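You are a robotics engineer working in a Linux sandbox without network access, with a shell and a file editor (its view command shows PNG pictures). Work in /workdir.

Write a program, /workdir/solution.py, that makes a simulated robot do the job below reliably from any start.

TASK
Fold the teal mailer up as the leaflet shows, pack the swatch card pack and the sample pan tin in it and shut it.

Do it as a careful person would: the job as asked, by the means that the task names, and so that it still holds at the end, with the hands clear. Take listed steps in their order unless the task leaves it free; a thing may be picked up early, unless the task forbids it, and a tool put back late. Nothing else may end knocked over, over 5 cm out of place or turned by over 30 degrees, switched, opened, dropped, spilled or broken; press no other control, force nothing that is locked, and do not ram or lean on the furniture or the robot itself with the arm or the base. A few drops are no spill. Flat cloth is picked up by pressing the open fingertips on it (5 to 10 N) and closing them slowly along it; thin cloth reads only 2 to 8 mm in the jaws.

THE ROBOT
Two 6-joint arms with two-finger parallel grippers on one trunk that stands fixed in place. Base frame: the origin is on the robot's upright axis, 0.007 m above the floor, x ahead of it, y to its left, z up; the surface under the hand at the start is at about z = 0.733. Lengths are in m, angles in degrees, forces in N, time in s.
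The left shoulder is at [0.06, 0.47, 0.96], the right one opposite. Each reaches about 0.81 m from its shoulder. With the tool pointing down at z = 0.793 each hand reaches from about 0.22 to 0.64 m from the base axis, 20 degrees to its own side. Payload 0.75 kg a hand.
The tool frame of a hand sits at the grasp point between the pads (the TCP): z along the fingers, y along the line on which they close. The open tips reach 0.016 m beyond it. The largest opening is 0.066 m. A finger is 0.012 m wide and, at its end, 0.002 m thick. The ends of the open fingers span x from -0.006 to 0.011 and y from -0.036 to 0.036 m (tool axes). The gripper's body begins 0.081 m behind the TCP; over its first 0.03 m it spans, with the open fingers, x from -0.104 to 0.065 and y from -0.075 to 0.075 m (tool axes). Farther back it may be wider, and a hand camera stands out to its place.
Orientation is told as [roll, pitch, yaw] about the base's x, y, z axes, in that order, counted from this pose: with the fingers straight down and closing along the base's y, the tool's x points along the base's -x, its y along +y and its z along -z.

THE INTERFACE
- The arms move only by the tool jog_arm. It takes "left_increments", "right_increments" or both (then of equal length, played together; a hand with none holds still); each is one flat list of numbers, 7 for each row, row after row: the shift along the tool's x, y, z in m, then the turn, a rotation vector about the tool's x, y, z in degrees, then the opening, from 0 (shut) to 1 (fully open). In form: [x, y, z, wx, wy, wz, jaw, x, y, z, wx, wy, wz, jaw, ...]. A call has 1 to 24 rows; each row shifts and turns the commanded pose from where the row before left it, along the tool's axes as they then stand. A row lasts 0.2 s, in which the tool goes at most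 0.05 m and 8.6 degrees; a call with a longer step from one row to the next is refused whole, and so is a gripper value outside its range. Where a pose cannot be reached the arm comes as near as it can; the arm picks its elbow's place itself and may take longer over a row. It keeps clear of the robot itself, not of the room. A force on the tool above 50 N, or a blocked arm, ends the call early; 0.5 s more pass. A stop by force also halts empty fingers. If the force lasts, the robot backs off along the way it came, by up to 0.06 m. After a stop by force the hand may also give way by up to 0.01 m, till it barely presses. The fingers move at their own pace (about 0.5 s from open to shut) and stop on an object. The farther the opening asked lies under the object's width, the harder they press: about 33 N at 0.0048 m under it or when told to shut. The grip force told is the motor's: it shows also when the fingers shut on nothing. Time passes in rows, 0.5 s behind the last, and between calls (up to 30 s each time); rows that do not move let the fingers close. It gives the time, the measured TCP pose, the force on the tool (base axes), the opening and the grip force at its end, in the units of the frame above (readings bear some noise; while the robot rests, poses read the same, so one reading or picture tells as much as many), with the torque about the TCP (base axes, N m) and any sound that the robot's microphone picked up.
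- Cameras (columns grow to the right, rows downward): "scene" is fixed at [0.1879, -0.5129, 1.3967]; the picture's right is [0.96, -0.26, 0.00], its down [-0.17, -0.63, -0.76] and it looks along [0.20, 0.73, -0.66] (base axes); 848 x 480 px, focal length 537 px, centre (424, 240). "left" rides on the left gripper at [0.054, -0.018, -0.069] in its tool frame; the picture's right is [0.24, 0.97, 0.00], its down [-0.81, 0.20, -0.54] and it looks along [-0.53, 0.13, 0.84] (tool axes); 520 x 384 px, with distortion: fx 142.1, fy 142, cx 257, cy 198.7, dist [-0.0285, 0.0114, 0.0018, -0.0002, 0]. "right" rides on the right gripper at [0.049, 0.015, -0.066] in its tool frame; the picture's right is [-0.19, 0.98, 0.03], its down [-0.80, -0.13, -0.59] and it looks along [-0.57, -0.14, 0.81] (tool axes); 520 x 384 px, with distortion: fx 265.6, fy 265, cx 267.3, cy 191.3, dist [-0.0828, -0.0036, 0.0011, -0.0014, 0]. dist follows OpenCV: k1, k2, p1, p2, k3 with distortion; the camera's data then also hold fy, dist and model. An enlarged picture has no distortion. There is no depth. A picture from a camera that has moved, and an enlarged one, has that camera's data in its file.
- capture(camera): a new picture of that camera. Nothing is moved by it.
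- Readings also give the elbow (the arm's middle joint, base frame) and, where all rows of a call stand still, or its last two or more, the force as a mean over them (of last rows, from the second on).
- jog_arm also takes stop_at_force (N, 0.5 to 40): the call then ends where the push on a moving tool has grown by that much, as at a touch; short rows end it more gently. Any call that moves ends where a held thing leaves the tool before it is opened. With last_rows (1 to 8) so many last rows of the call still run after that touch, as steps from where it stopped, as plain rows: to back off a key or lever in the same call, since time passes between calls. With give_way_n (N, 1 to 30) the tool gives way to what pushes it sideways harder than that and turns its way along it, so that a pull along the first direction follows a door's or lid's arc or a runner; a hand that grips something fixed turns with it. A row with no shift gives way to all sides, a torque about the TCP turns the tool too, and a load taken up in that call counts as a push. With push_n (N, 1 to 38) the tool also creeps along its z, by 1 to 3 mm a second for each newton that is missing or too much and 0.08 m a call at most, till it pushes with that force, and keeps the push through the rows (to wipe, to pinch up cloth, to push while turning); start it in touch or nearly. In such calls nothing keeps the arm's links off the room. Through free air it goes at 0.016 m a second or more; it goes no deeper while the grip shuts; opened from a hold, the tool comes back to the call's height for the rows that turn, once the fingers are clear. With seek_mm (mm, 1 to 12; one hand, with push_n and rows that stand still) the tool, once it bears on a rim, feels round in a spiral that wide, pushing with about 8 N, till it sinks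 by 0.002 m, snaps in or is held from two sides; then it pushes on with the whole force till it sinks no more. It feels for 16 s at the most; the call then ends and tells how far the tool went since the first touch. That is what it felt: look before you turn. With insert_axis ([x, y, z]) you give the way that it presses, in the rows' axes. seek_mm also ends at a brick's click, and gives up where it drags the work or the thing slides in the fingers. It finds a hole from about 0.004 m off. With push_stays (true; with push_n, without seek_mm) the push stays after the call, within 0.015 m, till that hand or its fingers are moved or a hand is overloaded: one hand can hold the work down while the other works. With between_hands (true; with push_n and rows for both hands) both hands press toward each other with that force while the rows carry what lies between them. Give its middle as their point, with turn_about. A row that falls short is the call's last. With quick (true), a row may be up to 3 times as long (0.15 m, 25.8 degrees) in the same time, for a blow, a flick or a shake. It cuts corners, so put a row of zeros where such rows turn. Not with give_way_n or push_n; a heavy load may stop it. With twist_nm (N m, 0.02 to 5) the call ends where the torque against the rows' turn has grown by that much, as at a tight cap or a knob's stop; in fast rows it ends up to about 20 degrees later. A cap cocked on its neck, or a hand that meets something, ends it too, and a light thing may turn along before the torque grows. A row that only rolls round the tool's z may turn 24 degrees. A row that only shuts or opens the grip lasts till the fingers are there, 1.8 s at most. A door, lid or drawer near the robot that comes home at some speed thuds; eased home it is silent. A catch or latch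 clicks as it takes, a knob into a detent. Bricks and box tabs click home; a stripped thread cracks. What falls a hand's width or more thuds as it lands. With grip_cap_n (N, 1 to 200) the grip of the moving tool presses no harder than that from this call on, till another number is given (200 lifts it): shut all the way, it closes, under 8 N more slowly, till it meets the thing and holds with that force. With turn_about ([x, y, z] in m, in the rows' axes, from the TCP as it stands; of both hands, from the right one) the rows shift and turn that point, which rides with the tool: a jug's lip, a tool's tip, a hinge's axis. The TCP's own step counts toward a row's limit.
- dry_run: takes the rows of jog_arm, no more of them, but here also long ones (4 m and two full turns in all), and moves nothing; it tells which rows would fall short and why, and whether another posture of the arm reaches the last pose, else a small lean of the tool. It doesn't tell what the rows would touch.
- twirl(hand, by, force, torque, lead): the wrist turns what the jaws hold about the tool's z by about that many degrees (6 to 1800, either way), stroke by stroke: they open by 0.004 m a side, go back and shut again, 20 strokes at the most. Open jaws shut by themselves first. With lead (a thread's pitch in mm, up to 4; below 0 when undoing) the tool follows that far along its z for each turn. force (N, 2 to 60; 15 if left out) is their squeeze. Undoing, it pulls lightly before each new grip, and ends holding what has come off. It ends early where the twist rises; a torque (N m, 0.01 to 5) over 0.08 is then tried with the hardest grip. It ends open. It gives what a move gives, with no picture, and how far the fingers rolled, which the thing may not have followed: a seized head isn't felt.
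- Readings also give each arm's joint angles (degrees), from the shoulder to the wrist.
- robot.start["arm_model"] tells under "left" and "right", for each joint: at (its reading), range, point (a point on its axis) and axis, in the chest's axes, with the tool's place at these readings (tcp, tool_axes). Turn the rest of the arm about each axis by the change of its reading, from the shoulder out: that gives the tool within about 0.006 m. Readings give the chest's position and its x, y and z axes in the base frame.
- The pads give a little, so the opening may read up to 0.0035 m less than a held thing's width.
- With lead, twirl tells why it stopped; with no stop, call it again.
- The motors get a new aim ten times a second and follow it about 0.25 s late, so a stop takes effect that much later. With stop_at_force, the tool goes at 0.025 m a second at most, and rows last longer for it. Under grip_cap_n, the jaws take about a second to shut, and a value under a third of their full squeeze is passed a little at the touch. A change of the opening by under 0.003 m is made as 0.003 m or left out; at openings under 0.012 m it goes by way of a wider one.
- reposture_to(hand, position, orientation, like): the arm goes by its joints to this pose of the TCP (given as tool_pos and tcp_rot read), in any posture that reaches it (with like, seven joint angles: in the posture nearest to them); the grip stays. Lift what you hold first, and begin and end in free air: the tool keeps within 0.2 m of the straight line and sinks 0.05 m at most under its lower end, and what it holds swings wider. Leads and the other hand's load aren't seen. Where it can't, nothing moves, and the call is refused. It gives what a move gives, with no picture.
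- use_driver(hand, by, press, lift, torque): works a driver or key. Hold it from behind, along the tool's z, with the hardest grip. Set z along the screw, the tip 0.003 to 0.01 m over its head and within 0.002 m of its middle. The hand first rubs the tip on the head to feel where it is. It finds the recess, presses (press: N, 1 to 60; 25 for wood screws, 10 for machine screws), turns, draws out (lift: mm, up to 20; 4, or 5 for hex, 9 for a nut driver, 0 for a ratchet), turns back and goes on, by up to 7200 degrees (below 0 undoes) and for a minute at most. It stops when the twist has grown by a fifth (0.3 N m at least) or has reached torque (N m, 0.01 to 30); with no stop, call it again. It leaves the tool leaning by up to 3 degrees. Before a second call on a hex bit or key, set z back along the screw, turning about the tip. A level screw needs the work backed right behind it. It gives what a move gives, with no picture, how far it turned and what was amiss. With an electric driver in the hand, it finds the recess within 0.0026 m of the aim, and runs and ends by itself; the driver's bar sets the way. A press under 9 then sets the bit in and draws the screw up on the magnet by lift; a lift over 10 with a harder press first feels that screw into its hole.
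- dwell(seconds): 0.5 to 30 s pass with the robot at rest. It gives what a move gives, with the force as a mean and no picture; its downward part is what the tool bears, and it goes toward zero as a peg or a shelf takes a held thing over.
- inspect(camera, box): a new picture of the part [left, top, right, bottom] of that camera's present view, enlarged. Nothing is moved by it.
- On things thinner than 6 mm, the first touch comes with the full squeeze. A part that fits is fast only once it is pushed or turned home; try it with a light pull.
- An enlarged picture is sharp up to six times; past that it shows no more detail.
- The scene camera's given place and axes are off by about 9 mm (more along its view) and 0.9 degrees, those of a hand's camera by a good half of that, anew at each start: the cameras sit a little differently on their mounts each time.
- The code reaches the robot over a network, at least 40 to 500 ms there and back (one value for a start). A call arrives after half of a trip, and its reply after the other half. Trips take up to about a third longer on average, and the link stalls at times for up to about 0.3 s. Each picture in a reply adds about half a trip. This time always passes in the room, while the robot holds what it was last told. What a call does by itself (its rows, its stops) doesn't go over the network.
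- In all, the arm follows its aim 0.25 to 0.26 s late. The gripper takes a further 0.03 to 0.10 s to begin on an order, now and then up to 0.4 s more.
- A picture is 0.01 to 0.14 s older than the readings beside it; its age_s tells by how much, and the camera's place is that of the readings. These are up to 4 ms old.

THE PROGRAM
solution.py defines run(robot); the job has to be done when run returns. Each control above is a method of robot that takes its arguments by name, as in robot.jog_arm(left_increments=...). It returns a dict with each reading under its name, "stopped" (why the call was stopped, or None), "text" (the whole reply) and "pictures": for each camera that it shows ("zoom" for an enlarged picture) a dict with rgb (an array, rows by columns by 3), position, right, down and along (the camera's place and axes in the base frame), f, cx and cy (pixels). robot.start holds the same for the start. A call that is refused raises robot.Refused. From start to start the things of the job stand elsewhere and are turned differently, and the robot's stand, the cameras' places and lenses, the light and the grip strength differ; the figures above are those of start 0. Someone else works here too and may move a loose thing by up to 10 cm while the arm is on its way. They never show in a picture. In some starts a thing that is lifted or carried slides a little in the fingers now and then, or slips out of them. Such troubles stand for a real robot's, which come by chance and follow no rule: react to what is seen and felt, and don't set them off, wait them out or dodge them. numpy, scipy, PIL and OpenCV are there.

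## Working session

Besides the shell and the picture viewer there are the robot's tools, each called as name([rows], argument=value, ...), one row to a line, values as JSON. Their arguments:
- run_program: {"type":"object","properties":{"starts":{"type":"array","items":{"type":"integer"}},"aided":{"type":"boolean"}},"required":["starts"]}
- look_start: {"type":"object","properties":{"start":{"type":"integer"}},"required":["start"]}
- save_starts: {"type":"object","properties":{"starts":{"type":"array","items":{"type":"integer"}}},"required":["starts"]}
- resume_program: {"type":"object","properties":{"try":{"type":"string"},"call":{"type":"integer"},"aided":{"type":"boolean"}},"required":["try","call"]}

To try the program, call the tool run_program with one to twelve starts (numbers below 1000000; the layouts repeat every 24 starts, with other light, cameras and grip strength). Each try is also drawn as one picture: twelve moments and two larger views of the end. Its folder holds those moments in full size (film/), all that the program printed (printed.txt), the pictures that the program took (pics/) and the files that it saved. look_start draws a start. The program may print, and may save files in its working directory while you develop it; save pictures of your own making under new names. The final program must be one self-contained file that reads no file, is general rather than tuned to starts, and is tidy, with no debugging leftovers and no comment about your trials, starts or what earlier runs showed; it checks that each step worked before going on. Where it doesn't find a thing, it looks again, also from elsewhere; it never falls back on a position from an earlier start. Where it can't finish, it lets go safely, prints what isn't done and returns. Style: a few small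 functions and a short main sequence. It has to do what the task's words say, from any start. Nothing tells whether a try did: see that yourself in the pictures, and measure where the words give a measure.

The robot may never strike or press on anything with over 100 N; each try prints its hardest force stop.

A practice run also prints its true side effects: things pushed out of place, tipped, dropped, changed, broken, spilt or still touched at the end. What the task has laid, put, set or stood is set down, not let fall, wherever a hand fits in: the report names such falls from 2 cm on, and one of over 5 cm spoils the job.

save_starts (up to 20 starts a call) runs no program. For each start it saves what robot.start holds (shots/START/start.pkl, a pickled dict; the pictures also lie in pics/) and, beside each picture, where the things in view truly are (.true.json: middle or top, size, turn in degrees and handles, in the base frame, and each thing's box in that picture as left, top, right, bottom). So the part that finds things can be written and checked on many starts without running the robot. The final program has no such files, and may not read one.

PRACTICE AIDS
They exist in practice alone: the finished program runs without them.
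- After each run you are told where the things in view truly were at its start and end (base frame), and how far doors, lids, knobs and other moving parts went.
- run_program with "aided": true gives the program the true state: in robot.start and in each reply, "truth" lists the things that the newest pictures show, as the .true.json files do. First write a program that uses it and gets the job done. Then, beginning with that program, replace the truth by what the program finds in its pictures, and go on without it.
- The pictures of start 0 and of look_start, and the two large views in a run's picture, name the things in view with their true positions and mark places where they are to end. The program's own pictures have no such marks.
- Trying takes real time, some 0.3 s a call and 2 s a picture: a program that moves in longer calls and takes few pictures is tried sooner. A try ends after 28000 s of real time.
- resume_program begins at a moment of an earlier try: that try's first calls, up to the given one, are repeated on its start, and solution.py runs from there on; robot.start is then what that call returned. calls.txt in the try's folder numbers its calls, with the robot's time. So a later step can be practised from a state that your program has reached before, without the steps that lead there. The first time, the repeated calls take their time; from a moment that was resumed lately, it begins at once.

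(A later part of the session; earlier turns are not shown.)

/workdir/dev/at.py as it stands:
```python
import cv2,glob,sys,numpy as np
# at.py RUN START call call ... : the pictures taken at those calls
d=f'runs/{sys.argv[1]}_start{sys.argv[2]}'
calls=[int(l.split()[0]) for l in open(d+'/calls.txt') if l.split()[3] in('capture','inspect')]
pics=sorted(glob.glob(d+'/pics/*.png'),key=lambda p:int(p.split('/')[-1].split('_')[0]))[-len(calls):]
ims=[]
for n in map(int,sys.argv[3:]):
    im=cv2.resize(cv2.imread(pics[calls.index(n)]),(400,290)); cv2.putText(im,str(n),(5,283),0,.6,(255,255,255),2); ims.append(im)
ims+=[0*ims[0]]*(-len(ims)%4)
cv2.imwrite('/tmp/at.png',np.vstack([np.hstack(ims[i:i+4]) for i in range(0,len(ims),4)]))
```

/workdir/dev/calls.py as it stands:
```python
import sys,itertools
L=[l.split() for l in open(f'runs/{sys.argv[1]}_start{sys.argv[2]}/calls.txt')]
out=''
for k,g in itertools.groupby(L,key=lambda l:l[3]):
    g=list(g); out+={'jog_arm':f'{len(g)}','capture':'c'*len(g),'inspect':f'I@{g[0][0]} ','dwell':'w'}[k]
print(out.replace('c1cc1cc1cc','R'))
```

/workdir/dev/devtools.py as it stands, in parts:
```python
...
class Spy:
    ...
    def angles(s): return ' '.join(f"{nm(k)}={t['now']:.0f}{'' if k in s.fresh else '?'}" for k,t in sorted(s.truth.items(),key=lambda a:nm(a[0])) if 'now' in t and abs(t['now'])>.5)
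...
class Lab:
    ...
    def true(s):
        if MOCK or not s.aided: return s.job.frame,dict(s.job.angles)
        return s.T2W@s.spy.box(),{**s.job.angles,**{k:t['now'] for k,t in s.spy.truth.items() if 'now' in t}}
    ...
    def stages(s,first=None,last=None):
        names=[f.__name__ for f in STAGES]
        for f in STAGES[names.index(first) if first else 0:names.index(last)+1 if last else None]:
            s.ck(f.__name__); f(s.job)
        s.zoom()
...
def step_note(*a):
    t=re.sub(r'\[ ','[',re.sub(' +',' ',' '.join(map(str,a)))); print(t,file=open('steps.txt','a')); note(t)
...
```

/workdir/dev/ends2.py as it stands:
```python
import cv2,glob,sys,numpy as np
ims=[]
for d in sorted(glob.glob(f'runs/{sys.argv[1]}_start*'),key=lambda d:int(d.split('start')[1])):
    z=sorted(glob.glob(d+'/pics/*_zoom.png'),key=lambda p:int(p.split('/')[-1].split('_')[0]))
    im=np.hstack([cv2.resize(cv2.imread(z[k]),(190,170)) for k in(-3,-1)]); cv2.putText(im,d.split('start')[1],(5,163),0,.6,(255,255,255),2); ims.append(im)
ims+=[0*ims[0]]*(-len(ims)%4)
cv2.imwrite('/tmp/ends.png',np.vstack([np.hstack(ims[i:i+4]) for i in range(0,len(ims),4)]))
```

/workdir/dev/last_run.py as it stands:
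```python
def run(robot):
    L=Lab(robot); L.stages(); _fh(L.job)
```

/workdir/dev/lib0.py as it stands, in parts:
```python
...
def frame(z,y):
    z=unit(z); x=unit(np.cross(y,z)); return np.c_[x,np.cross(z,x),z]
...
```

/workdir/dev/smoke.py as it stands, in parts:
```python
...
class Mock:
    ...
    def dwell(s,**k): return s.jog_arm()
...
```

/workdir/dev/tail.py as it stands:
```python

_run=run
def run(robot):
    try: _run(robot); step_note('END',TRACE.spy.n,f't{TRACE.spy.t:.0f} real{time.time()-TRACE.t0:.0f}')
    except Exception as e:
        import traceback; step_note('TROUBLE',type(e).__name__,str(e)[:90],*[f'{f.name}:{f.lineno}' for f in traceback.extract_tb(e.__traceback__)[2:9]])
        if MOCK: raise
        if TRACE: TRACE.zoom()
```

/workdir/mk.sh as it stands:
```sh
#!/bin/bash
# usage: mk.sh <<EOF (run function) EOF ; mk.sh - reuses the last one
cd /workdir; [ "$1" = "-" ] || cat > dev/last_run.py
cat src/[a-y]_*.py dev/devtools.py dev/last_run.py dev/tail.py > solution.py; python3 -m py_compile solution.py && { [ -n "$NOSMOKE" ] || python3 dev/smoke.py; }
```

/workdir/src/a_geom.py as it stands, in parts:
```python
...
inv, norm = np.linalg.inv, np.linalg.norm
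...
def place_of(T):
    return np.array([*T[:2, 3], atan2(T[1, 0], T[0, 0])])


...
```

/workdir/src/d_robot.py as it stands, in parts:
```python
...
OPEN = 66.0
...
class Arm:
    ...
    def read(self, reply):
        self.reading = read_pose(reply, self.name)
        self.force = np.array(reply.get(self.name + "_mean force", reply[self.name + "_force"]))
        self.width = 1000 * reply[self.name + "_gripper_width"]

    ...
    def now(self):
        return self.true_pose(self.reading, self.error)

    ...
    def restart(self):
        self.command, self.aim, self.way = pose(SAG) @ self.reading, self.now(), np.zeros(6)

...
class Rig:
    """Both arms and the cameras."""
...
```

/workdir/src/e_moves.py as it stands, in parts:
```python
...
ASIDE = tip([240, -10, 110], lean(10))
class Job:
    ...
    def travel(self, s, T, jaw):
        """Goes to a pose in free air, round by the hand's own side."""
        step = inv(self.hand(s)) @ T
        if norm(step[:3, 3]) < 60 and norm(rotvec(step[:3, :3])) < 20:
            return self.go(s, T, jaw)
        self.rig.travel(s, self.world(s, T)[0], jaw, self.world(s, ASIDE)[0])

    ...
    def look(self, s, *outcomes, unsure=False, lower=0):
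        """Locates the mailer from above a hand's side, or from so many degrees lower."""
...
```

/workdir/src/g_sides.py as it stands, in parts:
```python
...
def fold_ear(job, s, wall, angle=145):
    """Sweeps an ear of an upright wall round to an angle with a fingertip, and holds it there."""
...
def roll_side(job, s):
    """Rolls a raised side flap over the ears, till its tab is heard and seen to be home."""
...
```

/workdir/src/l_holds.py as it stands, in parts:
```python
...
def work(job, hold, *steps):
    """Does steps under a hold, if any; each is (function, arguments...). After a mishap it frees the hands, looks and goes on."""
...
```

```bash
cd /workdir; wc -c runs/091_*/printed.txt | head -12 | awk '$1>0'; python dev/ends2.py 091; for s in 297861 84548 111192 271190; do python dev/calls.py 091 $s; done
```

```text
89 runs/091_start297861/printed.txt
2c1c2c2c1c1c4c1c1c2c1c1c1c2R5c13R4c8cR1cc1cc5R11I@131 11w2I@146 7w6I@161 7R4c10cc1cc1cc5R10I@227 12w3I@244 8w5I@259 8w8I@277 9w7I@295 6I@302 10I@313 4w4I@323 4w4I@333 6I@340 10I@351 4w4I@361 4w4I@371 9I@381 10w3w4I@401 7w36I@446 6w36I@490 6w36I@534 9R3I@557 2I@560 8I@569 6w36I@613 7I@621 6w36I@665 6w36I@709 9R3I@732 2I@735 9I@745 6w36I@789 6w36I@833 6w36I@877 9R3I@900 2I@903 8I@912 7w36I@957 6w36I@1001 6w36I@1045 7
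2c1c1c2c1c1c4c1c1c2c1c1c2c2R6c12R4c10R2c10cc1cc5R9I@142 9w2I@155 8w6I@171 7R10I@199 13w3I@217 8w5I@232 8w8I@250 8w7I@267 6I@274 9I@284 4w4I@294 4w4I@304 6I@311 10I@322 4w4I@332 4w4I@342 9I@352 9w9w4I@377 7w26R3I@425 2I@428 10I@439 6w10I@457 7I@465 6I@472 11I@484 9w8w4I@508 6w24I@540 8I@549 7R3I@570 5c21R3I@611 3c20R3I@649 11I@661 7w5I@675 5w3I@685 6I@692 10I@703 5w3I@713 7I@721 7I@729 10w5w2I@749 7
2c1c2c2c1c1c4c1c2c2c1c1c1c2R8c20R4I@90 2R6c11R3c11cR4R3c10cR5R12I@223 13w2I@240 11w6I@259 7R4c8cc1cc5R11I@321 10w3I@336 7w5I@350 8w8I@368 8w7I@385 6I@392 11I@404 4w4I@414 4w4I@424 6I@431 13I@445 4w4I@455 4w4I@465 9I@475 14w7w4I@503 8w36I@549 10I@560 6I@567 9I@577 11w3w4I@598 10w8w4I@623 6w36I@667 8I@676 7R2I@696 4c24R2I@738 3c18R3I@774 11I@786 8w5I@801 5w3I@811 6I@818 9I@828 4w4I@838 7I@846 7I@854 14w5w2I@878 7
2c1c2c2c1c1c4c1c2c2c1c1c1c2R6c10R4c10cc1cc4R4c50R4c16cc1cc4R4c11cc1cc1cc5R13I@265 10w2I@279 7w6I@294 7R4c15cc1cc1cc5R10I@365 15w3I@385 7w5I@399 8w8I@417 9w7I@435 6I@442 11I@454 4w4I@464 4w4I@474 6I@481 9I@491 4w4I@501 4w4I@511 9I@521 10w9w4I@547 6w35I@590 7I@598 6I@605 10I@616 10w7w4I@640 7w20I@669 9I@679 7R3I@700 4c20R2I@738 5c17R3I@775 12I@788 7w5I@802 7w3I@814 6I@821 10I@832 5w4I@843 7I@851 7I@859 10w5w2I@879 7
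```

View /tmp/ends.png

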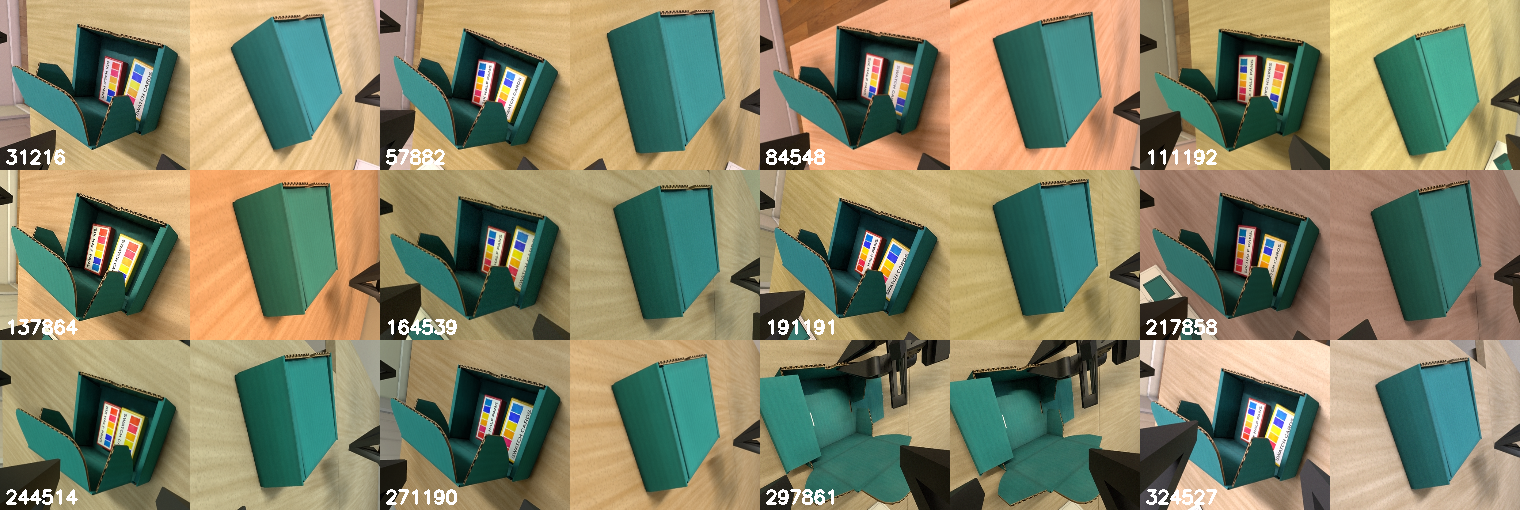

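```bash
cd /workdir && cp solution.py final_091.py && cp -r src src_091 && python dev/at.py 091 297861 351 361 381 401 446 490 613 1045 && sed -n 403,447p runs/091_start297861/calls.txt | cut -c1-100 | head -5
```

```text
403 1332.3 s jog_arm
404 1334.1 s jog_arm
405 1336.0 s jog_arm
406 1341.6 s jog_arm
407 1342.7 s jog_arm
```

View /tmp/at.png

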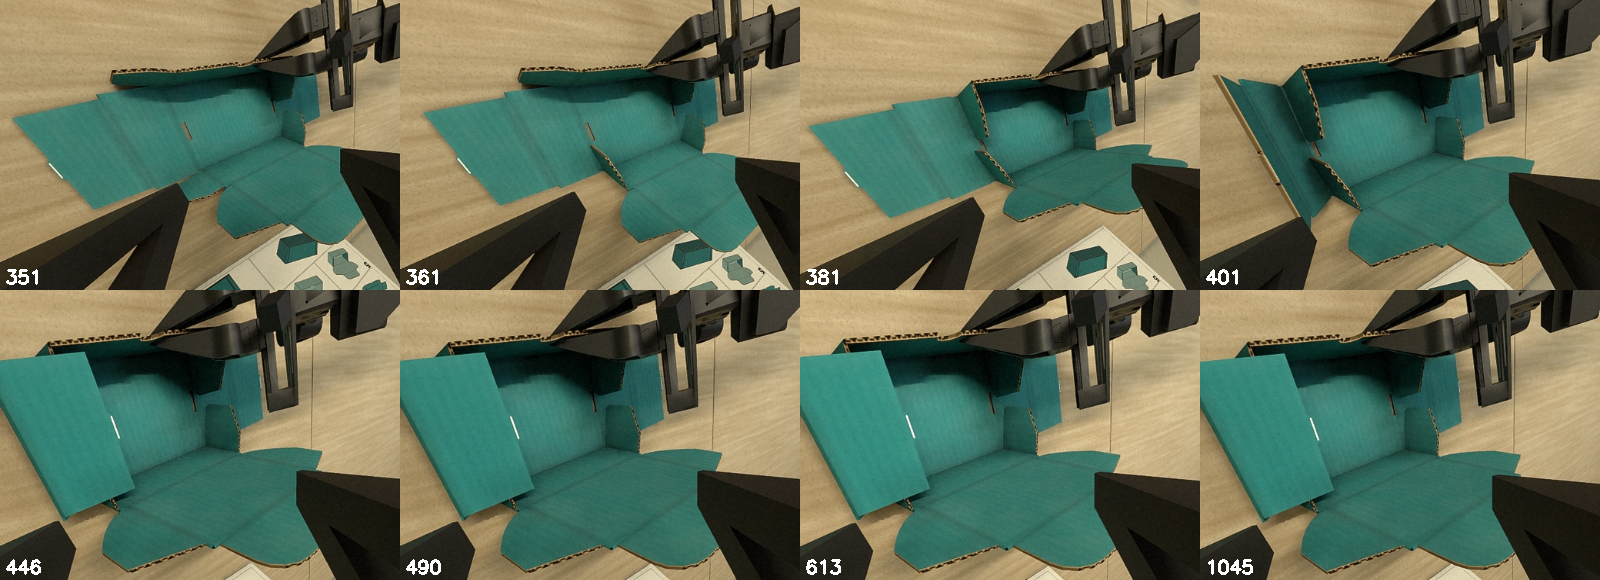

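```bash
cd /workdir && ./mk.sh <<'E'
BUDGET=520
def run(robot):
    L=Lab(robot); L.stages('fold_walls','fold_walls'); job=L.job; L.ck('ears')
    work(job, (hold_front, 1), (fold_ear, -1, "back"), (fold_ear, -1, "front"))
    def ck(job,n): L.ck(n); return True
    work(job, (hold_front, -1), (ck,'rears'), (fold_ear, 1, "back"), (fold_ear, 1, "front"), (stand_back_wall, 1), (raise_side, 1), (ck,'roll'), (roll_side, 1))
E
```

```text
smoke ok 313
```

save_starts(starts=[297861,84548])

```text
shots/297861: start.pkl, pics/000_scene.true.json, pics/000_right.true.json, pics/000_left.true.json
shots/84548: start.pkl, pics/000_scene.true.json, pics/000_right.true.json, pics/000_left.true.json
```

run_program(starts=[297861,84548], aided=true)

```text
start 297861: the program ran to its end; ended at 1510 s after 451 calls; force stops 0; side effects: none; picture: runs/093_start297861/film.png
truly, at the start (base frame, m): teal mailer middle [0.358, -0.025, 0.736], turned -93.0 degrees; swatch card pack middle [0.292, -0.304, 0.743], turned -6.0 degrees; teal mailer inside top [0.362, -0.025, 0.738], turned -93.0 degrees; sample pan tin middle [0.502, 0.189, 0.744], turned -78.0 degrees; teal mailer right inner wall middle [0.348, -0.201, 0.736], turned to 0.0 degrees (shut 90.0, open 0.0); teal mailer right wall top middle [0.35, -0.169, 0.736], turned to 0.0 degrees (shut 90.0, open 0.0); teal mailer right outer wall middle [0.352, -0.137, 0.736], turned to -0.0 degrees (shut 90.0, open 0.0); teal mailer right back ear middle [0.431, -0.132, 0.736], turned to 0.0 degrees (shut 90.0, open 0.0); teal mailer left front ear middle [0.285, 0.082, 0.736], turned to 0.0 degrees (shut 90.0, open 0.0); teal mailer front wall middle [0.278, -0.02, 0.736], turned to 0.0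 degrees (shut 90.0, open 0.0); teal mailer left outer wall middle [0.365, 0.087, 0.736], turned to -0.0 degrees (shut 90.0, open 0.0); teal mailer left wall top middle [0.367, 0.12, 0.736], turned to -0.0 degrees (shut 90.0, open 0.0); teal mailer right lid wing middle [0.512, -0.127, 0.736], turned to 0.0 degrees (shut 90.0, open 0.0); teal mailer right front ear middle [0.273, -0.123, 0.736], turned to -0.0 degrees (shut 90.0, open 0.0); teal mailer left inner wall middle [0.368, 0.151, 0.736], turned to -0.0 degrees (shut 90.0, open 0.0); teal mailer left back ear middle [0.443, 0.073, 0.736], turned to 0.0 degrees (shut 90.0, open 0.0)
truly, at the end (base frame, m): teal mailer middle [0.392, -0.005, 0.736], turned -89.0 degrees; swatch card pack middle [0.292, -0.304, 0.743], turned -6.0 degrees; teal mailer inside top [0.396, -0.005, 0.738], turned -89.0 degrees; sample pan tin middle [0.592, 0.268, 0.744], turned 0.0 degrees; teal mailer right lid wing middle [0.447, -0.097, 0.845], turned to 0.6 degrees (shut 90.0, open 0.0); teal mailer left inner wall middle [0.389, 0.171, 0.737], turned to -0.1 degrees (shut 90.0, open 0.0); teal mailer tuck flap middle [0.447, -0.004, 0.919], turned to -0.7 degrees (shut 90.0, open 0.0); teal mailer left wall top middle [0.389, 0.14, 0.737], turned to -0.1 degrees (shut 90.0, open 0.0); teal mailer left lid wing middle [0.444, 0.089, 0.845], turned to -0.0 degrees (shut 90.0, open 0.0); teal mailer right wall top middle [0.393, -0.085, 0.794], turned to 90.3 degrees (shut 90.0, open 0.0); teal mailer left outer wall middle [0.39, 0.108, 0.737], turned to 0.2 degrees (shut 90.0, open 0.0); teal mailer lid middle [0.446, -0.004, 0.844], turned to 0.4 degrees (shut 90.0, open 0.0); teal mailer left front ear middle [0.361,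 0.075, 0.765], turned to 88.6 degrees (shut 90.0, open 0.0); teal mailer left back ear middle [0.42, 0.079, 0.764], turned to 81.0 degrees (shut 90.0, open 0.0); teal mailer right outer wall middle [0.393, -0.088, 0.766], turned to 89.5 degrees (shut 90.0, open 0.0); teal mailer right inner wall middle [0.393, -0.081, 0.766], turned to 89.0 degrees (shut 90.0, open 0.0)
truly, parts that move: teal mailer right inner wall turns from 90 (shut) to 0 (open) degrees: 0 at the start, 0 to 110.6 on the way, 89 at the end; teal mailer right wall top turns from 90 (shut) to 0 (open) degrees: 0 at the start, 0 to 90.3 on the way, 90.3 at the end; teal mailer right outer wall turns from 90 (shut) to 0 (open) degrees: -0 at the start, -0.4 to 90.6 on the way, 89.5 at the end; teal mailer right back ear turns from 90 (shut) to 0 (open) degrees: 0 at the start, -21.5 to 140.5 on the way, 89.4 at the end; teal mailer left front ear turns from 90 (shut) to 0 (open) degrees: 0 at the start, -21.4 to 148.3 on the way, 88.6 at the end; teal mailer front wall turns from 90 (shut) to 0 (open) degrees: 0 at the start, 0 to 144.6 on the way, 88.2 at the end; teal mailer left outer wall turns from 90 (shut) to 0 (open) degrees: -0 at the start, -0 to 0.9 on the way, 0.2 at the end; teal mailer left wall top turns from 90 (shut) to 0 (open) degrees: -0 at the start, -0.1 to -0 on the way, -0.1 at the end

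start 84548: the program ran to its end; ended at 1343 s after 430 calls; force stops 0; side effects: none; picture: runs/093_start84548/film.png
truly, at the start (base frame, m): teal mailer middle [0.377, 0.059, 0.745], turned -113.0 degrees; swatch card pack middle [0.409, -0.2, 0.752], turned -25.0 degrees; teal mailer inside top [0.381, 0.058, 0.746], turned -113.0 degrees; sample pan tin middle [0.305, 0.296, 0.752], turned -145.0 degrees; teal mailer right wall top middle [0.32, -0.074, 0.745], turned to -0.0 degrees (shut 90.0, open 0.0); teal mailer right front ear middle [0.264, -0.004, 0.745], turned to -0.0 degrees (shut 90.0, open 0.0); teal mailer right outer wall middle [0.333, -0.044, 0.745], turned to -0.0 degrees (shut 90.0, open 0.0); teal mailer right inner wall middle [0.308, -0.103, 0.745], turned to -0.0 degrees (shut 90.0, open 0.0); teal mailer left front ear middle [0.344, 0.184, 0.745], turned to -0.0 degrees (shut 90.0, open 0.0); teal mailer right back ear middle [0.41, -0.066, 0.745], turned to 0.0 degrees (shut 90.0, open 0.0); teal mailer front wall middle [0.303, 0.091, 0.745], turned to 0.0 degrees (shut 90.0, open 0.0); teal mailer left outer wall middle [0.421, 0.163, 0.745], turned to -0.0 degrees (shut 90.0, open 0.0); teal mailer left wall top middle [0.434, 0.193, 0.745], turned to -0.0 degrees (shut 90.0, open 0.0); teal mailer left inner wall middle [0.446, 0.221, 0.745], turned to -0.0 degrees (shut 90.0, open 0.0); teal mailer back wall middle [0.451, 0.028, 0.745], turned to -0.0 degrees (shut 90.0, open 0.0); teal mailer right lid wing middle [0.487, -0.089, 0.745], turned to 0.0 degrees (shut 90.0, open 0.0)
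truly, at the end (base frame, m): teal mailer middle [0.392, 0.008, 0.745], turned -91.0 degrees; swatch card pack middle [0.469, -0.257, 0.752], turned 89.0 degrees; teal mailer inside top [0.396, 0.008, 0.746], turned -91.0 degrees; sample pan tin middle [0.314, 0.417, 0.752], turned 164.0 degrees; teal mailer right lid wing middle [0.445, -0.085, 0.853], turned to 0.1 degrees (shut 90.0, open 0.0); teal mailer left inner wall middle [0.394, 0.185, 0.745], turned to -0.0 degrees (shut 90.0, open 0.0); teal mailer tuck flap middle [0.449, 0.008, 0.928], turned to -0.0 degrees (shut 90.0, open 0.0); teal mailer left wall top middle [0.394, 0.153, 0.745], turned to -0.0 degrees (shut 90.0, open 0.0); teal mailer left lid wing middle [0.448, 0.101, 0.853], turned to 0.0 degrees (shut 90.0, open 0.0); teal mailer left outer wall middle [0.394, 0.121, 0.745], turned to 0.3 degrees (shut 90.0, open 0.0); teal mailer right wall top middle [0.391, -0.072, 0.803], turned to 92.3 degrees (shut 90.0, open 0.0); teal mailer left front ear middle [0.363, 0.089, 0.773], turned to 89.0 degrees (shut 90.0, open 0.0); teal mailer left back ear middle [0.423, 0.091, 0.773], turned to 81.1 degrees (shut 90.0, open 0.0); teal mailer lid middle [0.447, 0.008, 0.853], turned to -0.1 degrees (shut 90.0, open 0.0); teal mailer right outer wall middle [0.391, -0.075, 0.774], turned to 89.5 degrees (shut 90.0, open 0.0); teal mailer right inner wall middle [0.391, -0.068, 0.774], turned to 87.0 degrees (shut 90.0, open 0.0)
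truly, parts that move: teal mailer right wall top turns from 90 (shut) to 0 (open) degrees: -0 at the start, -0 to 92.3 on the way, 92.3 at the end; teal mailer right front ear turns from 90 (shut) to 0 (open) degrees: -0 at the start, -25 to 149.1 on the way, 89.4 at the end; teal mailer right outer wall turns from 90 (shut) to 0 (open) degrees: -0 at the start, -0.4 to 90.7 on the way, 89.5 at the end; teal mailer right inner wall turns from 90 (shut) to 0 (open) degrees: -0 at the start, -0 to 108.7 on the way, 87 at the end; teal mailer left front ear turns from 90 (shut) to 0 (open) degrees: -0 at the start, -22.8 to 148.9 on the way, 89 at the end; teal mailer right back ear turns from 90 (shut) to 0 (open) degrees: 0 at the start, -23.5 to 142.5 on the way, 89.4 at the end; teal mailer front wall turns from 90 (shut) to 0 (open) degrees: 0 at the start, 0 to 145.3 on the way, 87.9 at the end; teal mailer left outer wall turns from 90 (shut) to 0 (open) degrees: -0 at the start, -0 to 0.9 on the way, 0.3 at the end
```

```bash
cd /workdir && tail -14 runs/093_start297861/steps.txt | cut -c1-140; NOSMOKE=1 ./mk.sh <<'E'
BUDGET=520
def run(robot):
    L=Lab(robot,'093_start297861/roll'); job=L.job
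    r=L.spy.dwell(seconds=0.5)
    for a in L.rig.arms.values():
        old=a.now(); a.read(r); a.restart(); step_note(a.name,'now-was',(inv(L.true()[0])@a.now())[:3,3],(inv(job.frame)@old)[:3,3],a.force,a.width)
    step_note(place_of(L.true()[0]),place_of(job.frame),L.spy.angles())
    job.travel(1,ASIDE,OPEN); job.look(1); job.travel(1,ASIDE,OPEN); job.look(1)
    step_note(place_of(L.true()[0]),place_of(job.frame),L.spy.angles())
    roll_side(job,1)
E
```

```text
328 work L q92 back=72 Lbe=81
338 work L q93 Lfe=89
345 work L q93
356 work R q89
CK rears 357 t1086
367 work R q91 back=67 Rbe=84
377 work R q86 Rfe=90
387 work R q91 back=86
408 work R q91/72 Rout=51 Rtop=6 Rinn=12
CK roll 409 t1340
 !! 431 heard: click
438 roll_side R q90/85 back=88 Rbe=89(-5) Rout=90 Rtop=80(+11) Rinn=99
446 roll_side R q90/91 Rbe=89(-5) Rtop=90(-40) Rinn=89(-27)
END 451 t1510 real1854
```

resume_program(try="091_start297861", call=401, aided=true)

```text
start 297861: the program ran to its end; ended at 1459 s after 51 calls; force stops 0; side effects: post box front is still touched; picture: runs/094_start297861/film.png
truly, at the start (base frame, m): teal mailer middle [0.358, -0.025, 0.736], turned -93.0 degrees; swatch card pack middle [0.292, -0.304, 0.743], turned -6.0 degrees; teal mailer inside top [0.362, -0.025, 0.738], turned -93.0 degrees; sample pan tin middle [0.502, 0.189, 0.744], turned -78.0 degrees; teal mailer right inner wall middle [0.348, -0.201, 0.736], turned to 0.0 degrees (shut 90.0, open 0.0); teal mailer right wall top middle [0.35, -0.169, 0.736], turned to 0.0 degrees (shut 90.0, open 0.0); teal mailer right outer wall middle [0.352, -0.137, 0.736], turned to -0.0 degrees (shut 90.0, open 0.0); teal mailer right back ear middle [0.431, -0.132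, 0.736], turned to 0.0 degrees (shut 90.0, open 0.0); teal mailer left front ear middle [0.285, 0.082, 0.736], turned to 0.0 degrees (shut 90.0, open 0.0); teal mailer front wall middle [0.278, -0.02, 0.736], turned to 0.0 degrees (shut 90.0, open 0.0); teal mailer left outer wall middle [0.365, 0.087, 0.736], turned to -0.0 degrees (shut 90.0, open 0.0); teal mailer left wall top middle [0.367, 0.12, 0.736], turned to -0.0 degrees (shut 90.0, open 0.0); teal mailer right lid wing middle [0.512, -0.127, 0.736], turned to 0.0 degrees (shut 90.0, open 0.0); teal mailer right front ear middle [0.273, -0.123, 0.736], turned to -0.0 degrees (shut 90.0, open 0.0); teal mailer left inner wall middle [0.368, 0.151, 0.736], turned to -0.0 degrees (shut 90.0, open 0.0); teal mailer left back ear middle [0.443, 0.073, 0.736], turned to 0.0 degrees (shut 90.0, open 0.0)
truly, at the end (base frame, m): teal mailer middle [0.385, 0.004, 0.737], turned -91.0 degrees; swatch card pack middle [0.292, -0.304, 0.743], turned -6.0 degrees; teal mailer inside top [0.389, 0.004, 0.738], turned -91.0 degrees; sample pan tin middle [0.593, 0.268, 0.744], turned 0.0 degrees; teal mailer front wall middle [0.333, 0.005, 0.765], turned to 88.2 degrees (shut 90.0, open 0.0); teal mailer left front ear middle [0.356, 0.085, 0.765], turned to 88.5 degrees (shut 90.0, open 0.0); teal mailer left back ear middle [0.42, 0.087, 0.767], turned to 80.7 degrees (shut 90.0, open 0.0); teal mailer right front ear middle [0.354, -0.076, 0.765], turned to 88.2 degrees (shut 90.0, open 0.0); teal mailer left outer wall middle [0.387, 0.117, 0.737], turned to 0.3 degrees (shut 90.0, open 0.0); teal mailer back wall middle [0.441, 0.003, 0.765], turned to 80.8 degrees (shut 90.0, open 0.0); teal mailer right inner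 wall middle [0.384, -0.087, 0.796], turned to 68.8 degrees (shut 90.0, open 0.0); teal mailer right lid wing middle [0.452, -0.09, 0.844], turned to 0.7 degrees (shut 90.0, open 0.0); teal mailer left wall top middle [0.387, 0.149, 0.737], turned to -0.0 degrees (shut 90.0, open 0.0); teal mailer lid middle [0.454, 0.003, 0.843], turned to 0.0 degrees (shut 90.0, open 0.0); teal mailer right outer wall middle [0.384, -0.097, 0.76], turned to 51.8 degrees (shut 90.0, open 0.0); teal mailer right back ear middle [0.418, -0.08, 0.767], turned to 79.3 degrees (shut 90.0, open 0.0)
truly, parts that move: teal mailer right inner wall turns from 90 (shut) to 0 (open) degrees: 0 at the start, 0 to 118.5 on the way, 68.8 at the end; teal mailer right wall top turns from 90 (shut) to 0 (open) degrees: 0 at the start, 0 to 76.8 on the way, 44.7 at the end; teal mailer right outer wall turns from 90 (shut) to 0 (open) degrees: -0 at the start, -0.3 to 90.8 on the way, 51.8 at the end; teal mailer right back ear turns from 90 (shut) to 0 (open) degrees: 0 at the start, -21.3 to 127.2 on the way, 79.3 at the end; teal mailer left front ear turns from 90 (shut) to 0 (open) degrees: 0 at the start, -21.3 to 148.3 on the way, 88.5 at the end; teal mailer front wall turns from 90 (shut) to 0 (open) degrees: 0 at the start, -0.2 to 144.5 on the way, 88.2 at the end; teal mailer left outer wall turns from 90 (shut) to 0 (open) degrees: -0 at the start, -0 to 0.9 on the way, 0.3 at the end; teal mailer left wall top turns from 90 (shut) to 0 (open) degrees: -0 at the start, -0 to -0 on the way, -0 at the end
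```

```bash
cd /workdir && cut -c1-200 runs/094_start297861/steps.txt; ./lx 094 297861 416 436 135; echo; ./lx 093 297861 410 432 135
```

```text
right now-was [142.1 18.6 226.8] [143. 19.5 225.2] [-6.1 -2.6 -0.3] 66.0
left now-was [-26.2 -53.1 47.6] [-33.7 -54.2 54.3] [-0.8 2.3 4. ] 1.9
[389.6 2.6 -90.7] [393. -5.3 -89.2] Lbe=81 Lfe=89 Rbe=77 Rfe=88 Rinn=16 Rout=51 Rtop=6? Rwin=1 back=79 front=88 tuck=-1?
413 run R q90 front=88 back=79 Rfe=88 Rbe=77 Rout=51 Rtop=4 Rinn=16 Lfe=89 Lbe=81
416 run R q91
[389.6 2.6 -90.7] [389.5 3.9 -90.8] Lbe=81 Lfe=89 Rbe=77 Rfe=88 Rinn=16 Rout=51 Rtop=4? Rwin=1 back=79 front=88 tuck=-1?
460 roll_side R q91/91 Rtop=45(+5) Rinn=69(-9)
END 460 t1458 real178
418 [crease_top] R(190 0 60) e(1 -2 -2) F(-1 1 3) w0 box(1 0 0 y0 t0) 
419 R(150 0 40) e(0 0 0) F(4 -6 4) w0 box(1 0 0 y0 t0) 
421 R(81 0 72) e(2 2 1) F(6 -6 3) w0 box(1 0 0 y0 t0) Rbe=90 Rfe=90 Rout=90 back=77
422 R(68 0 53) e(-1 5 10) F(7 -6 10) w0 box(0 0 0 y0 t0) Rbe=96 Rfe=100 Rinn=31 Rtop=66
424 R(145 0 50) e(-1 0 0) F(-2 2 3) w0 box(0 0 0 y0 t0) Rbe=78 Rfe=88 Rinn=16 Rout=51 Rtop=44 back=79
426 [roll_inner] R(69 -12 73) e(2 1 -1) F(5 -6 4) w66 box(0 0 0 y0 t0) Rbe=88 Rout=84 back=77
428 R(76 4 25) e(0 0 0) F(2 -2 1) w22 box(1 1 1 y0 t0) Rbe=89 Rfe=89 Rinn=101 Rout=89 Rtop=63
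429 R(79 0 17) e(-1 7 7) F(2 1 14) w8 box(-2 3 0 y1 t0) Rinn=118 Rout=90 Rtop=61 back=79
430 [latch_inner] R(78 0 11) e(-4 3 4) F(7 -4 6) w24 box(0 2 0 y0 t0) Rinn=106 Rtop=58
431 R(79 0 11) e(-5 3 4) F(-8 4 1) w24 box(0 2 0 y0 t0) Rinn=105 Rout=89 Rtop=60
432 R(80 0 11) e(-2 5 3) F(-6 5 0) w8 box(-1 2 0 y1 t0) Rinn=116 Rtop=63
433 R(80 0 11) e(-2 5 4) F(-5 4 0) w8 box(-1 2 0 y1 t0) 
434 R(80 0 11) e(-2 5 4) F(-7 5 0) w9 box(-1 2 0 y0 t0) back=80
435 R(80 0 7) e(-2 5 8) F(7 -3 13) w9 box(-1 2 1 y1 t0) 
436 R(80 0 3) e(-2 5 11) F(13 -9 20) w9 box(-2 2 0 y1 t0) 

411 [crease_top] R(190 0 60) e(-1 0 -1) F(-1 2 3) w0 box(1 -1 0 y0 t0) 
412 R(150 0 40) e(-1 0 0) F(4 -6 3) w0 box(1 -1 0 y0 t0) 
414 R(81 0 72) e(1 1 0) F(7 -7 3) w0 box(1 -1 0 y0 t0) Rbe=90 Rout=90 Rtop=7 back=84
415 R(68 0 53) e(-1 4 6) F(5 -4 7) w0 box(1 -1 0 y0 t0) Rbe=92 Rfe=95 Rinn=20 Rtop=86
417 R(145 0 50) e(-1 0 0) F(-1 2 2) w0 box(1 -1 0 y0 t0) Rbe=84 Rfe=90 Rinn=12 Rout=51 Rtop=52
419 [roll_inner] R(69 -12 73) e(1 1 -1) F(6 -6 4) w66 box(1 -1 0 y0 t0) Rbe=89 Rout=86
421 R(75 6 26) e(0 0 0) F(-1 1 2) w18 box(1 0 0 y1 t0) Rbe=90 Rinn=84 Rout=90 Rtop=82
422 R(79 0 17) e(-1 8 8) F(1 3 17) w8 box(-1 2 0 y1 t0) Rinn=110 Rtop=70
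423 [latch_inner] R(78 0 11) e(-5 2 5) F(8 -4 6) w24 box(-1 2 0 y1 t0) Rinn=91 Rout=89 Rtop=73
424 R(79 0 11) e(-6 3 4) F(-4 4 3) w24 box(-1 2 0 y1 t0) 
425 R(80 0 11) e(-2 4 4) F(-5 5 0) w8 box(-2 3 0 y1 t0) Rinn=111 Rout=90 Rtop=70 front=86
426 R(80 0 11) e(-2 4 4) F(-4 4 0) w8 box(-2 3 0 y1 t0) 
427 R(80 0 11) e(-2 4 4) F(-4 3 0) w9 box(-2 3 0 y1 t0) 
428 R(80 0 7) e(-2 4 8) F(11 -5 15) w9 box(-2 3 0 y1 t0) 
429 R(80 0 3) e(-2 5 11) F(12 -9 20) w9 box(-2 3 0 y1 t0) Rinn=108 Rtop=73
430 R(80 0 -1) e(-3 6 15) F(19 -11 24) w9 box(-2 4 0 y1 t0) Rinn=106 Rtop=74
431 R(80 0 -5) e(-2 7 11) F(11 -6 15) w9 box(-2 4 0 y1 t0) Rinn=100 Rtop=80 back=88 heard: click
432 R(80 0 11) e(1 1 -4) F(-6 5 -8) w9 box(1 -1 1 y0 t1) front=88
```

```bash
cd /workdir && grep -v '^#' runs/093_start297861/log.txt | grep -E 'back=1[0-9][0-9]' | cut -c1-120 | head -3; ./lx 093 297861 350 386 130; NOSMOKE=1 ./mk.sh <<'E'
BUDGET=520
def run(robot):
    L=Lab(robot,'093_start297861/rears'); job=L.job
    r=L.spy.dwell(seconds=0.5)
    for a in L.rig.arms.values():
        old=a.now(); a.read(r); a.restart(); step_note(a.name,'now-was',(inv(L.true()[0])@a.now())[:3,3],(inv(job.frame)@old)[:3,3],a.force,a.width)
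    step_note(place_of(L.true()[0]),place_of(job.frame),L.spy.angles())
    job.travel(1,ASIDE,OPEN); job.look(1); job.travel(1,ASIDE,OPEN); job.look(1)
    fold_ear(job,1,'back')
E
```

```text
350 L(-22 -53 43) e(1 0 1) F(-4 -4 4) w56 box(1 1 0 y-1 t0) 
351 L(-22 -53 43) e(1 0 1) F(-5 -5 4) w56 box(1 1 0 y-1 t0) 
352 L(-22 -53 43) e(-1 0 0) F(-5 -4 4) w56 box(1 1 0 y-1 t0) 
353 L(-22 -53 43) e(0 2 0) F(-5 -4 3) w2 box(1 2 0 y-1 t0) front=88
354 L(-22 -53 37) e(0 4 6) F(-6 -2 10) w2 box(1 4 0 y0 t0) 
355 R(129 15 215) e(0 -1 -1) F(3 -8 -1) w66 box(1 4 0 y0 t0) 
357 [checkpoint] R(128 10 215) e(0 0 0) F(3 -8 -1) w66 L(-24 -57 37) e(0 4 6) F(-6 -3 9) w2 box(-1 0 0 y0 t0) 
359 [fold_ear] R(162 92 39) e(0 -1 -1) F(2 -8 4) w0 box(-1 0 0 y0 t0) 
360 R(114 87 29) e(0 -1 0) F(4 -8 4) w0 box(-1 0 0 y0 t0) 
361 R(51 38 40) e(1 -1 -1) F(6 -6 4) w0 box(-1 0 0 y0 t0) Rbe=140 back=67
363 R(105 33 41) e(0 0 -1) F(3 -6 4) w0 box(-1 0 0 y0 t0) Rbe=84
364 R(139 26 69) e(-1 0 -1) F(-4 6 -6) w0 box(-1 0 0 y0 t0) 
366 R(129 15 215) e(1 1 -1) F(4 -8 -1) w66 box(-1 0 0 y0 t0) 
369 R(161 -84 49) e(1 0 -1) F(-2 2 3) w0 box(-1 0 0 y0 t0) 
370 R(114 -79 37) e(1 -1 2) F(3 -4 3) w0 box(-1 0 0 y0 t0) 
371 R(51 -28 35) e(0 1 0) F(-2 4 -1) w0 box(-1 0 0 y0 t0) Rfe=149
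373 R(105 -24 35) e(-1 -1 -1) F(-5 6 -6) w0 box(-1 0 0 y0 t0) Rfe=90
374 R(140 -21 63) e(-1 -1 -1) F(-4 7 -6) w0 box(-1 0 0 y0 t0) 
376 R(129 15 215) e(0 1 1) F(3 -8 -1) w66 box(-1 0 0 y0 t0) 
380 [stand_back_wall] R(135 108 69) e(-1 -1 0) F(2 -10 3) w0 box(-1 0 0 y0 t0) 
381 R(70 89 37) e(0 -1 0) F(5 -10 4) w0 box(-1 0 0 y0 t0) 
382 R(87 61 56) e(0 0 -2) F(-4 7 -6) w0 box(-1 0 0 y0 t0) back=86
383 R(135 80 79) e(-1 -1 -2) F(-2 2 -5) w0 box(-1 0 0 y0 t0) 
386 R(129 15 215) e(1 1 0) F(3 -8 -1) w66 box(-1 0 0 y0 t0) 
```

resume_program(try="091_start297861", call=351, aided=true)

```text
start 297861: the program ran to its end; ended at 1144 s after 17 calls; force stops 0; side effects: post box front is still touched; picture: runs/095_start297861/film.png
truly, at the start (base frame, m): teal mailer middle [0.358, -0.025, 0.736], turned -93.0 degrees; swatch card pack middle [0.292, -0.304, 0.743], turned -6.0 degrees; teal mailer inside top [0.362, -0.025, 0.738], turned -93.0 degrees; sample pan tin middle [0.502, 0.189, 0.744], turned -78.0 degrees; teal mailer right inner wall middle [0.348, -0.201, 0.736], turned to 0.0 degrees (shut 90.0, open 0.0); teal mailer right wall top middle [0.35, -0.169, 0.736], turned to 0.0 degrees (shut 90.0, open 0.0); teal mailer right outer wall middle [0.352, -0.137, 0.736], turned to -0.0 degrees (shut 90.0, open 0.0); teal mailer right back ear middle [0.431, -0.132, 0.736], turned to 0.0 degrees (shut 90.0, open 0.0); teal mailer left front ear middle [0.285, 0.082, 0.736], turned to 0.0 degrees (shut 90.0, open 0.0); teal mailer front wall middle [0.278, -0.02, 0.736], turned to 0.0 degrees (shut 90.0, open 0.0); teal mailer left outer wall middle [0.365, 0.087, 0.736], turned to -0.0 degrees (shut 90.0, open 0.0); teal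 mailer left wall top middle [0.367, 0.12, 0.736], turned to -0.0 degrees (shut 90.0, open 0.0); teal mailer right lid wing middle [0.512, -0.127, 0.736], turned to 0.0 degrees (shut 90.0, open 0.0); teal mailer right front ear middle [0.273, -0.123, 0.736], turned to -0.0 degrees (shut 90.0, open 0.0); teal mailer left inner wall middle [0.368, 0.151, 0.736], turned to -0.0 degrees (shut 90.0, open 0.0); teal mailer left back ear middle [0.443, 0.073, 0.736], turned to 0.0 degrees (shut 90.0, open 0.0)
truly, at the end (base frame, m): teal mailer middle [0.386, 0.007, 0.738], turned -90.0 degrees; swatch card pack middle [0.292, -0.304, 0.743], turned -6.0 degrees; teal mailer inside top [0.39, 0.007, 0.739], turned -90.0 degrees; sample pan tin middle [0.593, 0.268, 0.744], turned 0.0 degrees; teal mailer front wall middle [0.333, 0.008, 0.767], turned to 88.0 degrees (shut 90.0, open 0.0); teal mailer left front ear middle [0.356, 0.088, 0.765], turned to 88.6 degrees (shut 90.0, open 0.0); teal mailer left back ear middle [0.429, 0.091, 0.771], turned to 80.8 degrees (shut 90.0, open 0.0); teal mailer left outer wall middle [0.387, 0.12, 0.737], turned to 1.0 degrees (shut 90.0, open 0.0); teal mailer back wall middle [0.449, 0.007, 0.764], turned to 66.5 degrees (shut 90.0, open 0.0); teal mailer right front ear middle [0.329, -0.094, 0.767], turned to -10.1 degrees (shut 90.0, open 0.0); teal mailer left wall top middle [0.387, 0.152, 0.737], turned to 0.0 degrees (shut 90.0, open 0.0); teal mailer right back ear middle [0.428, -0.08, 0.773], turned to 70.7 degrees (shut 90.0, open 0.0); teal mailer right outer wall middle [0.385, -0.105, 0.74], turned to 0.2 degrees (shut 90.0, open 0.0); teal mailer right lid wing middle [0.479, -0.085, 0.838], turned to 0.7 degrees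 (shut 90.0, open 0.0); teal mailer lid middle [0.48, 0.008, 0.837], turned to 0.4 degrees (shut 90.0, open 0.0); teal mailer left inner wall middle [0.387, 0.184, 0.737], turned to -0.0 degrees (shut 90.0, open 0.0)
truly, parts that move: teal mailer right inner wall turns from 90 (shut) to 0 (open) degrees: 0 at the start, 0 to 0 on the way, -0 at the end; teal mailer right wall top turns from 90 (shut) to 0 (open) degrees: 0 at the start, 0 to 0.5 on the way, 0.5 at the end; teal mailer right outer wall turns from 90 (shut) to 0 (open) degrees: -0 at the start, -0.3 to 2.8 on the way, 0.2 at the end; teal mailer right back ear turns from 90 (shut) to 0 (open) degrees: 0 at the start, -21.3 to 119.4 on the way, 70.7 at the end; teal mailer left front ear turns from 90 (shut) to 0 (open) degrees: 0 at the start, -21.3 to 148.3 on the way, 88.6 at the end; teal mailer front wall turns from 90 (shut) to 0 (open) degrees: 0 at the start, -0.2 to 144.5 on the way, 88 at the end; teal mailer left outer wall turns from 90 (shut) to 0 (open) degrees: -0 at the start, -0 to 1.2 on the way, 1 at the end; teal mailer left wall top turns from 90 (shut) to 0 (open) degrees: -0 at the start, -0 to -0 on the way, 0 at the end
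```

```bash
cd /workdir; cut -c1-200 runs/095_start297861/steps.txt; ./lx 095 297861 364 375 140; ./lx 093 297861 345 349 140; ./lx 093 297861 283 296 140
```

```text
right now-was [139.8 14.5 226. ] [138.7 14.8 226.2] [-8.1 -3.4 -1.2] 66.0
left now-was [-36.1 -53.3 54.2] [-35.5 -54.3 54.6] [-2.3 5.5 9.6] 2.4
[391.5 -8.4 -90.7] [392.6 -6.9 -89.8] Lbe=81 Lfe=89 Rbe=-10? Rfe=-10 Rtop=1? Rwin=1 back=71 front=88 tuck=-1?
361 run R q92 front=88 back=71 Rfe=-10 Rbe=-10 Lfe=89 Lbe=81
364 run R q90
374 run R q90 back=66 Rbe=71
END 374 t1143 real108
366 [fold_ear] R(162 92 39) e(-1 -1 -1) F(3 -8 3) w0 box(-1 0 0 y0 t0) 
367 R(114 87 28) e(0 -1 0) F(4 -7 4) w0 box(-1 0 0 y0 t0) 
368 R(51 38 40) e(3 0 -2) F(7 -7 4) w0 box(-15 -2 2 y0 t1) Rbe=119 back=67
370 R(105 34 41) e(1 0 -1) F(2 -6 3) w0 box(-15 -2 2 y0 t1) Rbe=71
371 R(139 26 69) e(0 0 -3) F(-5 6 -6) w0 box(-15 -2 2 y0 t1) 
373 R(129 15 215) e(1 0 -1) F(4 -8 -1) w66 box(-15 -2 2 y0 t1) 
348 L(-137 -74 103) e(-1 -1 0) F(4 7 -4) w56 box(1 1 0 y-1 t0) 
349 L(-22 -55 78) e(0 0 1) F(-6 -6 3) w56 box(1 1 0 y-1 t0) 
285 L(-131 86 66) e(1 0 0) F(-3 -9 3) w24 box(1 1 0 y-1 t0) 
286 L(-96 75 33) e(1 0 0) F(-5 -7 4) w24 box(1 1 0 y-1 t0) 
287 L(-96 75 33) e(1 0 0) F(-5 -8 4) w2 box(1 1 1 y-1 t0) 
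289 L(-97 36 37) e(0 1 2) F(3 7 -5) w2 box(1 0 1 y0 t1) Lbe=-14
290 L(-97 19 24) e(-2 5 6) F(-3 2 9) w4 box(0 -1 0 y0 t0) Lbe=-16 Rbe=-11
292 L(-97 19 24) e(-1 4 5) F(0 4 9) w4 box(0 -1 0 y0 t0) Lbe=-20 Rbe=-22
294 L(-98 54 40) e(-1 -1 -1) F(-4 -8 4) w2 box(1 0 0 y0 t0) Lbe=-8 Rbe=-10
295 L(-98 54 40) e(0 1 0) F(-2 -5 3) w24 box(1 0 0 y0 t0) Lbe=-3 back=85
296 L(-137 60 70) e(1 -1 -2) F(4 8 -6) w24 box(1 0 0 y0 t0) 
```

```bash
cd /workdir && NOSMOKE=1 ./mk.sh <<'E'
BUDGET=520
def run(robot):
    L=Lab(robot,'093_start297861/rears'); job=L.job
    r=L.spy.dwell(seconds=0.5)
    for a in L.rig.arms.values():
        a.read(r); a.restart()
    job.travel(1,ASIDE,OPEN); job.look(1); job.travel(1,ASIDE,OPEN); job.look(1)
    P=Rig.play
    def play(rig,paths,**o):
        for k in range(0,len(paths[1]),3):
            P(rig,{1:paths[1][k:k+3]},**o); a=rig.arms[-1]; T=inv(job.frame)@a.now()
            print(L.spy.n,'   left',T[:3,3],'in box',(inv(L.true()[0])@a.now())[:3,3],a.force@job.frame[:3,:3],a.width,rig.reply['left_grip_force'],file=open('log.txt','a'))
    G=job.go
    def go(s,poses,*a,**k):
        if k.get('step')==8: Rig.play=play; G(s,poses,*a,**k); raise RuntimeError('enough')
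        G(s,poses,*a,**k)
    job.go=go
    fold_ear(job,1,'back')
E
```

```text
(no output)
```

resume_program(try="091_start297861", call=351, aided=true)

```text
start 297861: the program ran to its end; ended at 1110 s after 20 calls; force stops 0; side effects: post box front is still touched; post box right back ear is still touched; picture: runs/096_start297861/film.png
truly, at the start (base frame, m): teal mailer middle [0.358, -0.025, 0.736], turned -93.0 degrees; swatch card pack middle [0.292, -0.304, 0.743], turned -6.0 degrees; teal mailer inside top [0.362, -0.025, 0.738], turned -93.0 degrees; sample pan tin middle [0.502, 0.189, 0.744], turned -78.0 degrees; teal mailer right inner wall middle [0.348, -0.201, 0.736], turned to 0.0 degrees (shut 90.0, open 0.0); teal mailer right wall top middle [0.35, -0.169, 0.736], turned to 0.0 degrees (shut 90.0, open 0.0); teal mailer right outer wall middle [0.352, -0.137, 0.736], turned to -0.0 degrees (shut 90.0, open 0.0); teal mailer right back ear middle [0.431, -0.132, 0.736], turned to 0.0 degrees (shut 90.0, open 0.0); teal mailer left front ear middle [0.285, 0.082, 0.736], turned to 0.0 degrees (shut 90.0, open 0.0); teal mailer front wall middle [0.278, -0.02, 0.736], turned to 0.0 degrees (shut 90.0, open 0.0); teal mailer left outer wall middle [0.365, 0.087, 0.736], turned to -0.0 degrees (shut 90.0, open 0.0); teal mailer left wall top middle [0.367, 0.12, 0.736], turned to -0.0 degrees (shut 90.0, open 0.0); teal mailer right lid wing middle [0.512, -0.127, 0.736], turned to 0.0 degrees (shut 90.0, open 0.0); teal mailer right front ear middle [0.273, -0.123, 0.736], turned to -0.0 degrees (shut 90.0, open 0.0); teal mailer left inner wall middle [0.368, 0.151, 0.736], turned to -0.0 degrees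 (shut 90.0, open 0.0); teal mailer left back ear middle [0.443, 0.073, 0.736], turned to 0.0 degrees (shut 90.0, open 0.0)
truly, at the end (base frame, m): teal mailer middle [0.387, 0.006, 0.737], turned -89.0 degrees; swatch card pack middle [0.292, -0.304, 0.743], turned -6.0 degrees; teal mailer inside top [0.391, 0.006, 0.738], turned -89.0 degrees; sample pan tin middle [0.593, 0.268, 0.744], turned 0.0 degrees; teal mailer right back ear middle [0.432, -0.062, 0.77], turned to 121.4 degrees (shut 90.0, open 0.0); teal mailer front wall middle [0.334, 0.006, 0.765], turned to 87.3 degrees (shut 90.0, open 0.0); teal mailer right outer wall middle [0.388, -0.106, 0.737], turned to 0.2 degrees (shut 90.0, open 0.0); teal mailer right lid wing middle [0.481, -0.086, 0.836], turned to 0.8 degrees (shut 90.0, open 0.0); teal mailer back wall middle [0.45, 0.007, 0.763], turned to 66.6 degrees (shut 90.0, open 0.0); teal mailer right wall top middle [0.388, -0.139, 0.737], turned to 0.5 degrees (shut 90.0, open 0.0); teal mailer right front ear middle [0.331, -0.097, 0.764], turned to -10.2 degrees (shut 90.0, open 0.0); teal mailer lid middle [0.481, 0.007, 0.836], turned to 0.3 degrees (shut 90.0, open 0.0); teal mailer left outer wall middle [0.385, 0.119, 0.737], turned to 0.6 degrees (shut 90.0, open 0.0); teal mailer left back ear middle [0.428, 0.09, 0.771], turned to 80.8 degrees (shut 90.0, open 0.0); teal mailer right inner wall middle [0.388, -0.17, 0.738], turned to -0.0 degrees (shut 90.0, open 0.0); teal mailer left wall top middle [0.385, 0.151, 0.737], turned to -0.0 degrees (shut 90.0, open 0.0)
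truly, parts that move: teal mailer right inner wall turns from 90 (shut) to 0 (open) degrees: 0 at the start, 0 to 0 on the way, -0 at the end; teal mailer right wall top turns from 90 (shut) to 0 (open) degrees: 0 at the start, 0 to 0.5 on the way, 0.5 at the end; teal mailer right outer wall turns from 90 (shut) to 0 (open) degrees: -0 at the start, -0 to 0.2 on the way, 0.2 at the end; teal mailer right back ear turns from 90 (shut) to 0 (open) degrees: 0 at the start, -9.4 to 121.5 on the way, 121.4 at the end; teal mailer left front ear turns from 90 (shut) to 0 (open) degrees: 0 at the start, 0 to 88.7 on the way, 88.6 at the end; teal mailer front wall turns from 90 (shut) to 0 (open) degrees: 0 at the start, 0 to 89 on the way, 87.3 at the end; teal mailer left outer wall turns from 90 (shut) to 0 (open) degrees: -0 at the start, -0 to 0.6 on the way, 0.6 at the end; teal mailer left wall top turns from 90 (shut) to 0 (open) degrees: -0 at the start, -0 to -0 on the way, -0 at the end
```

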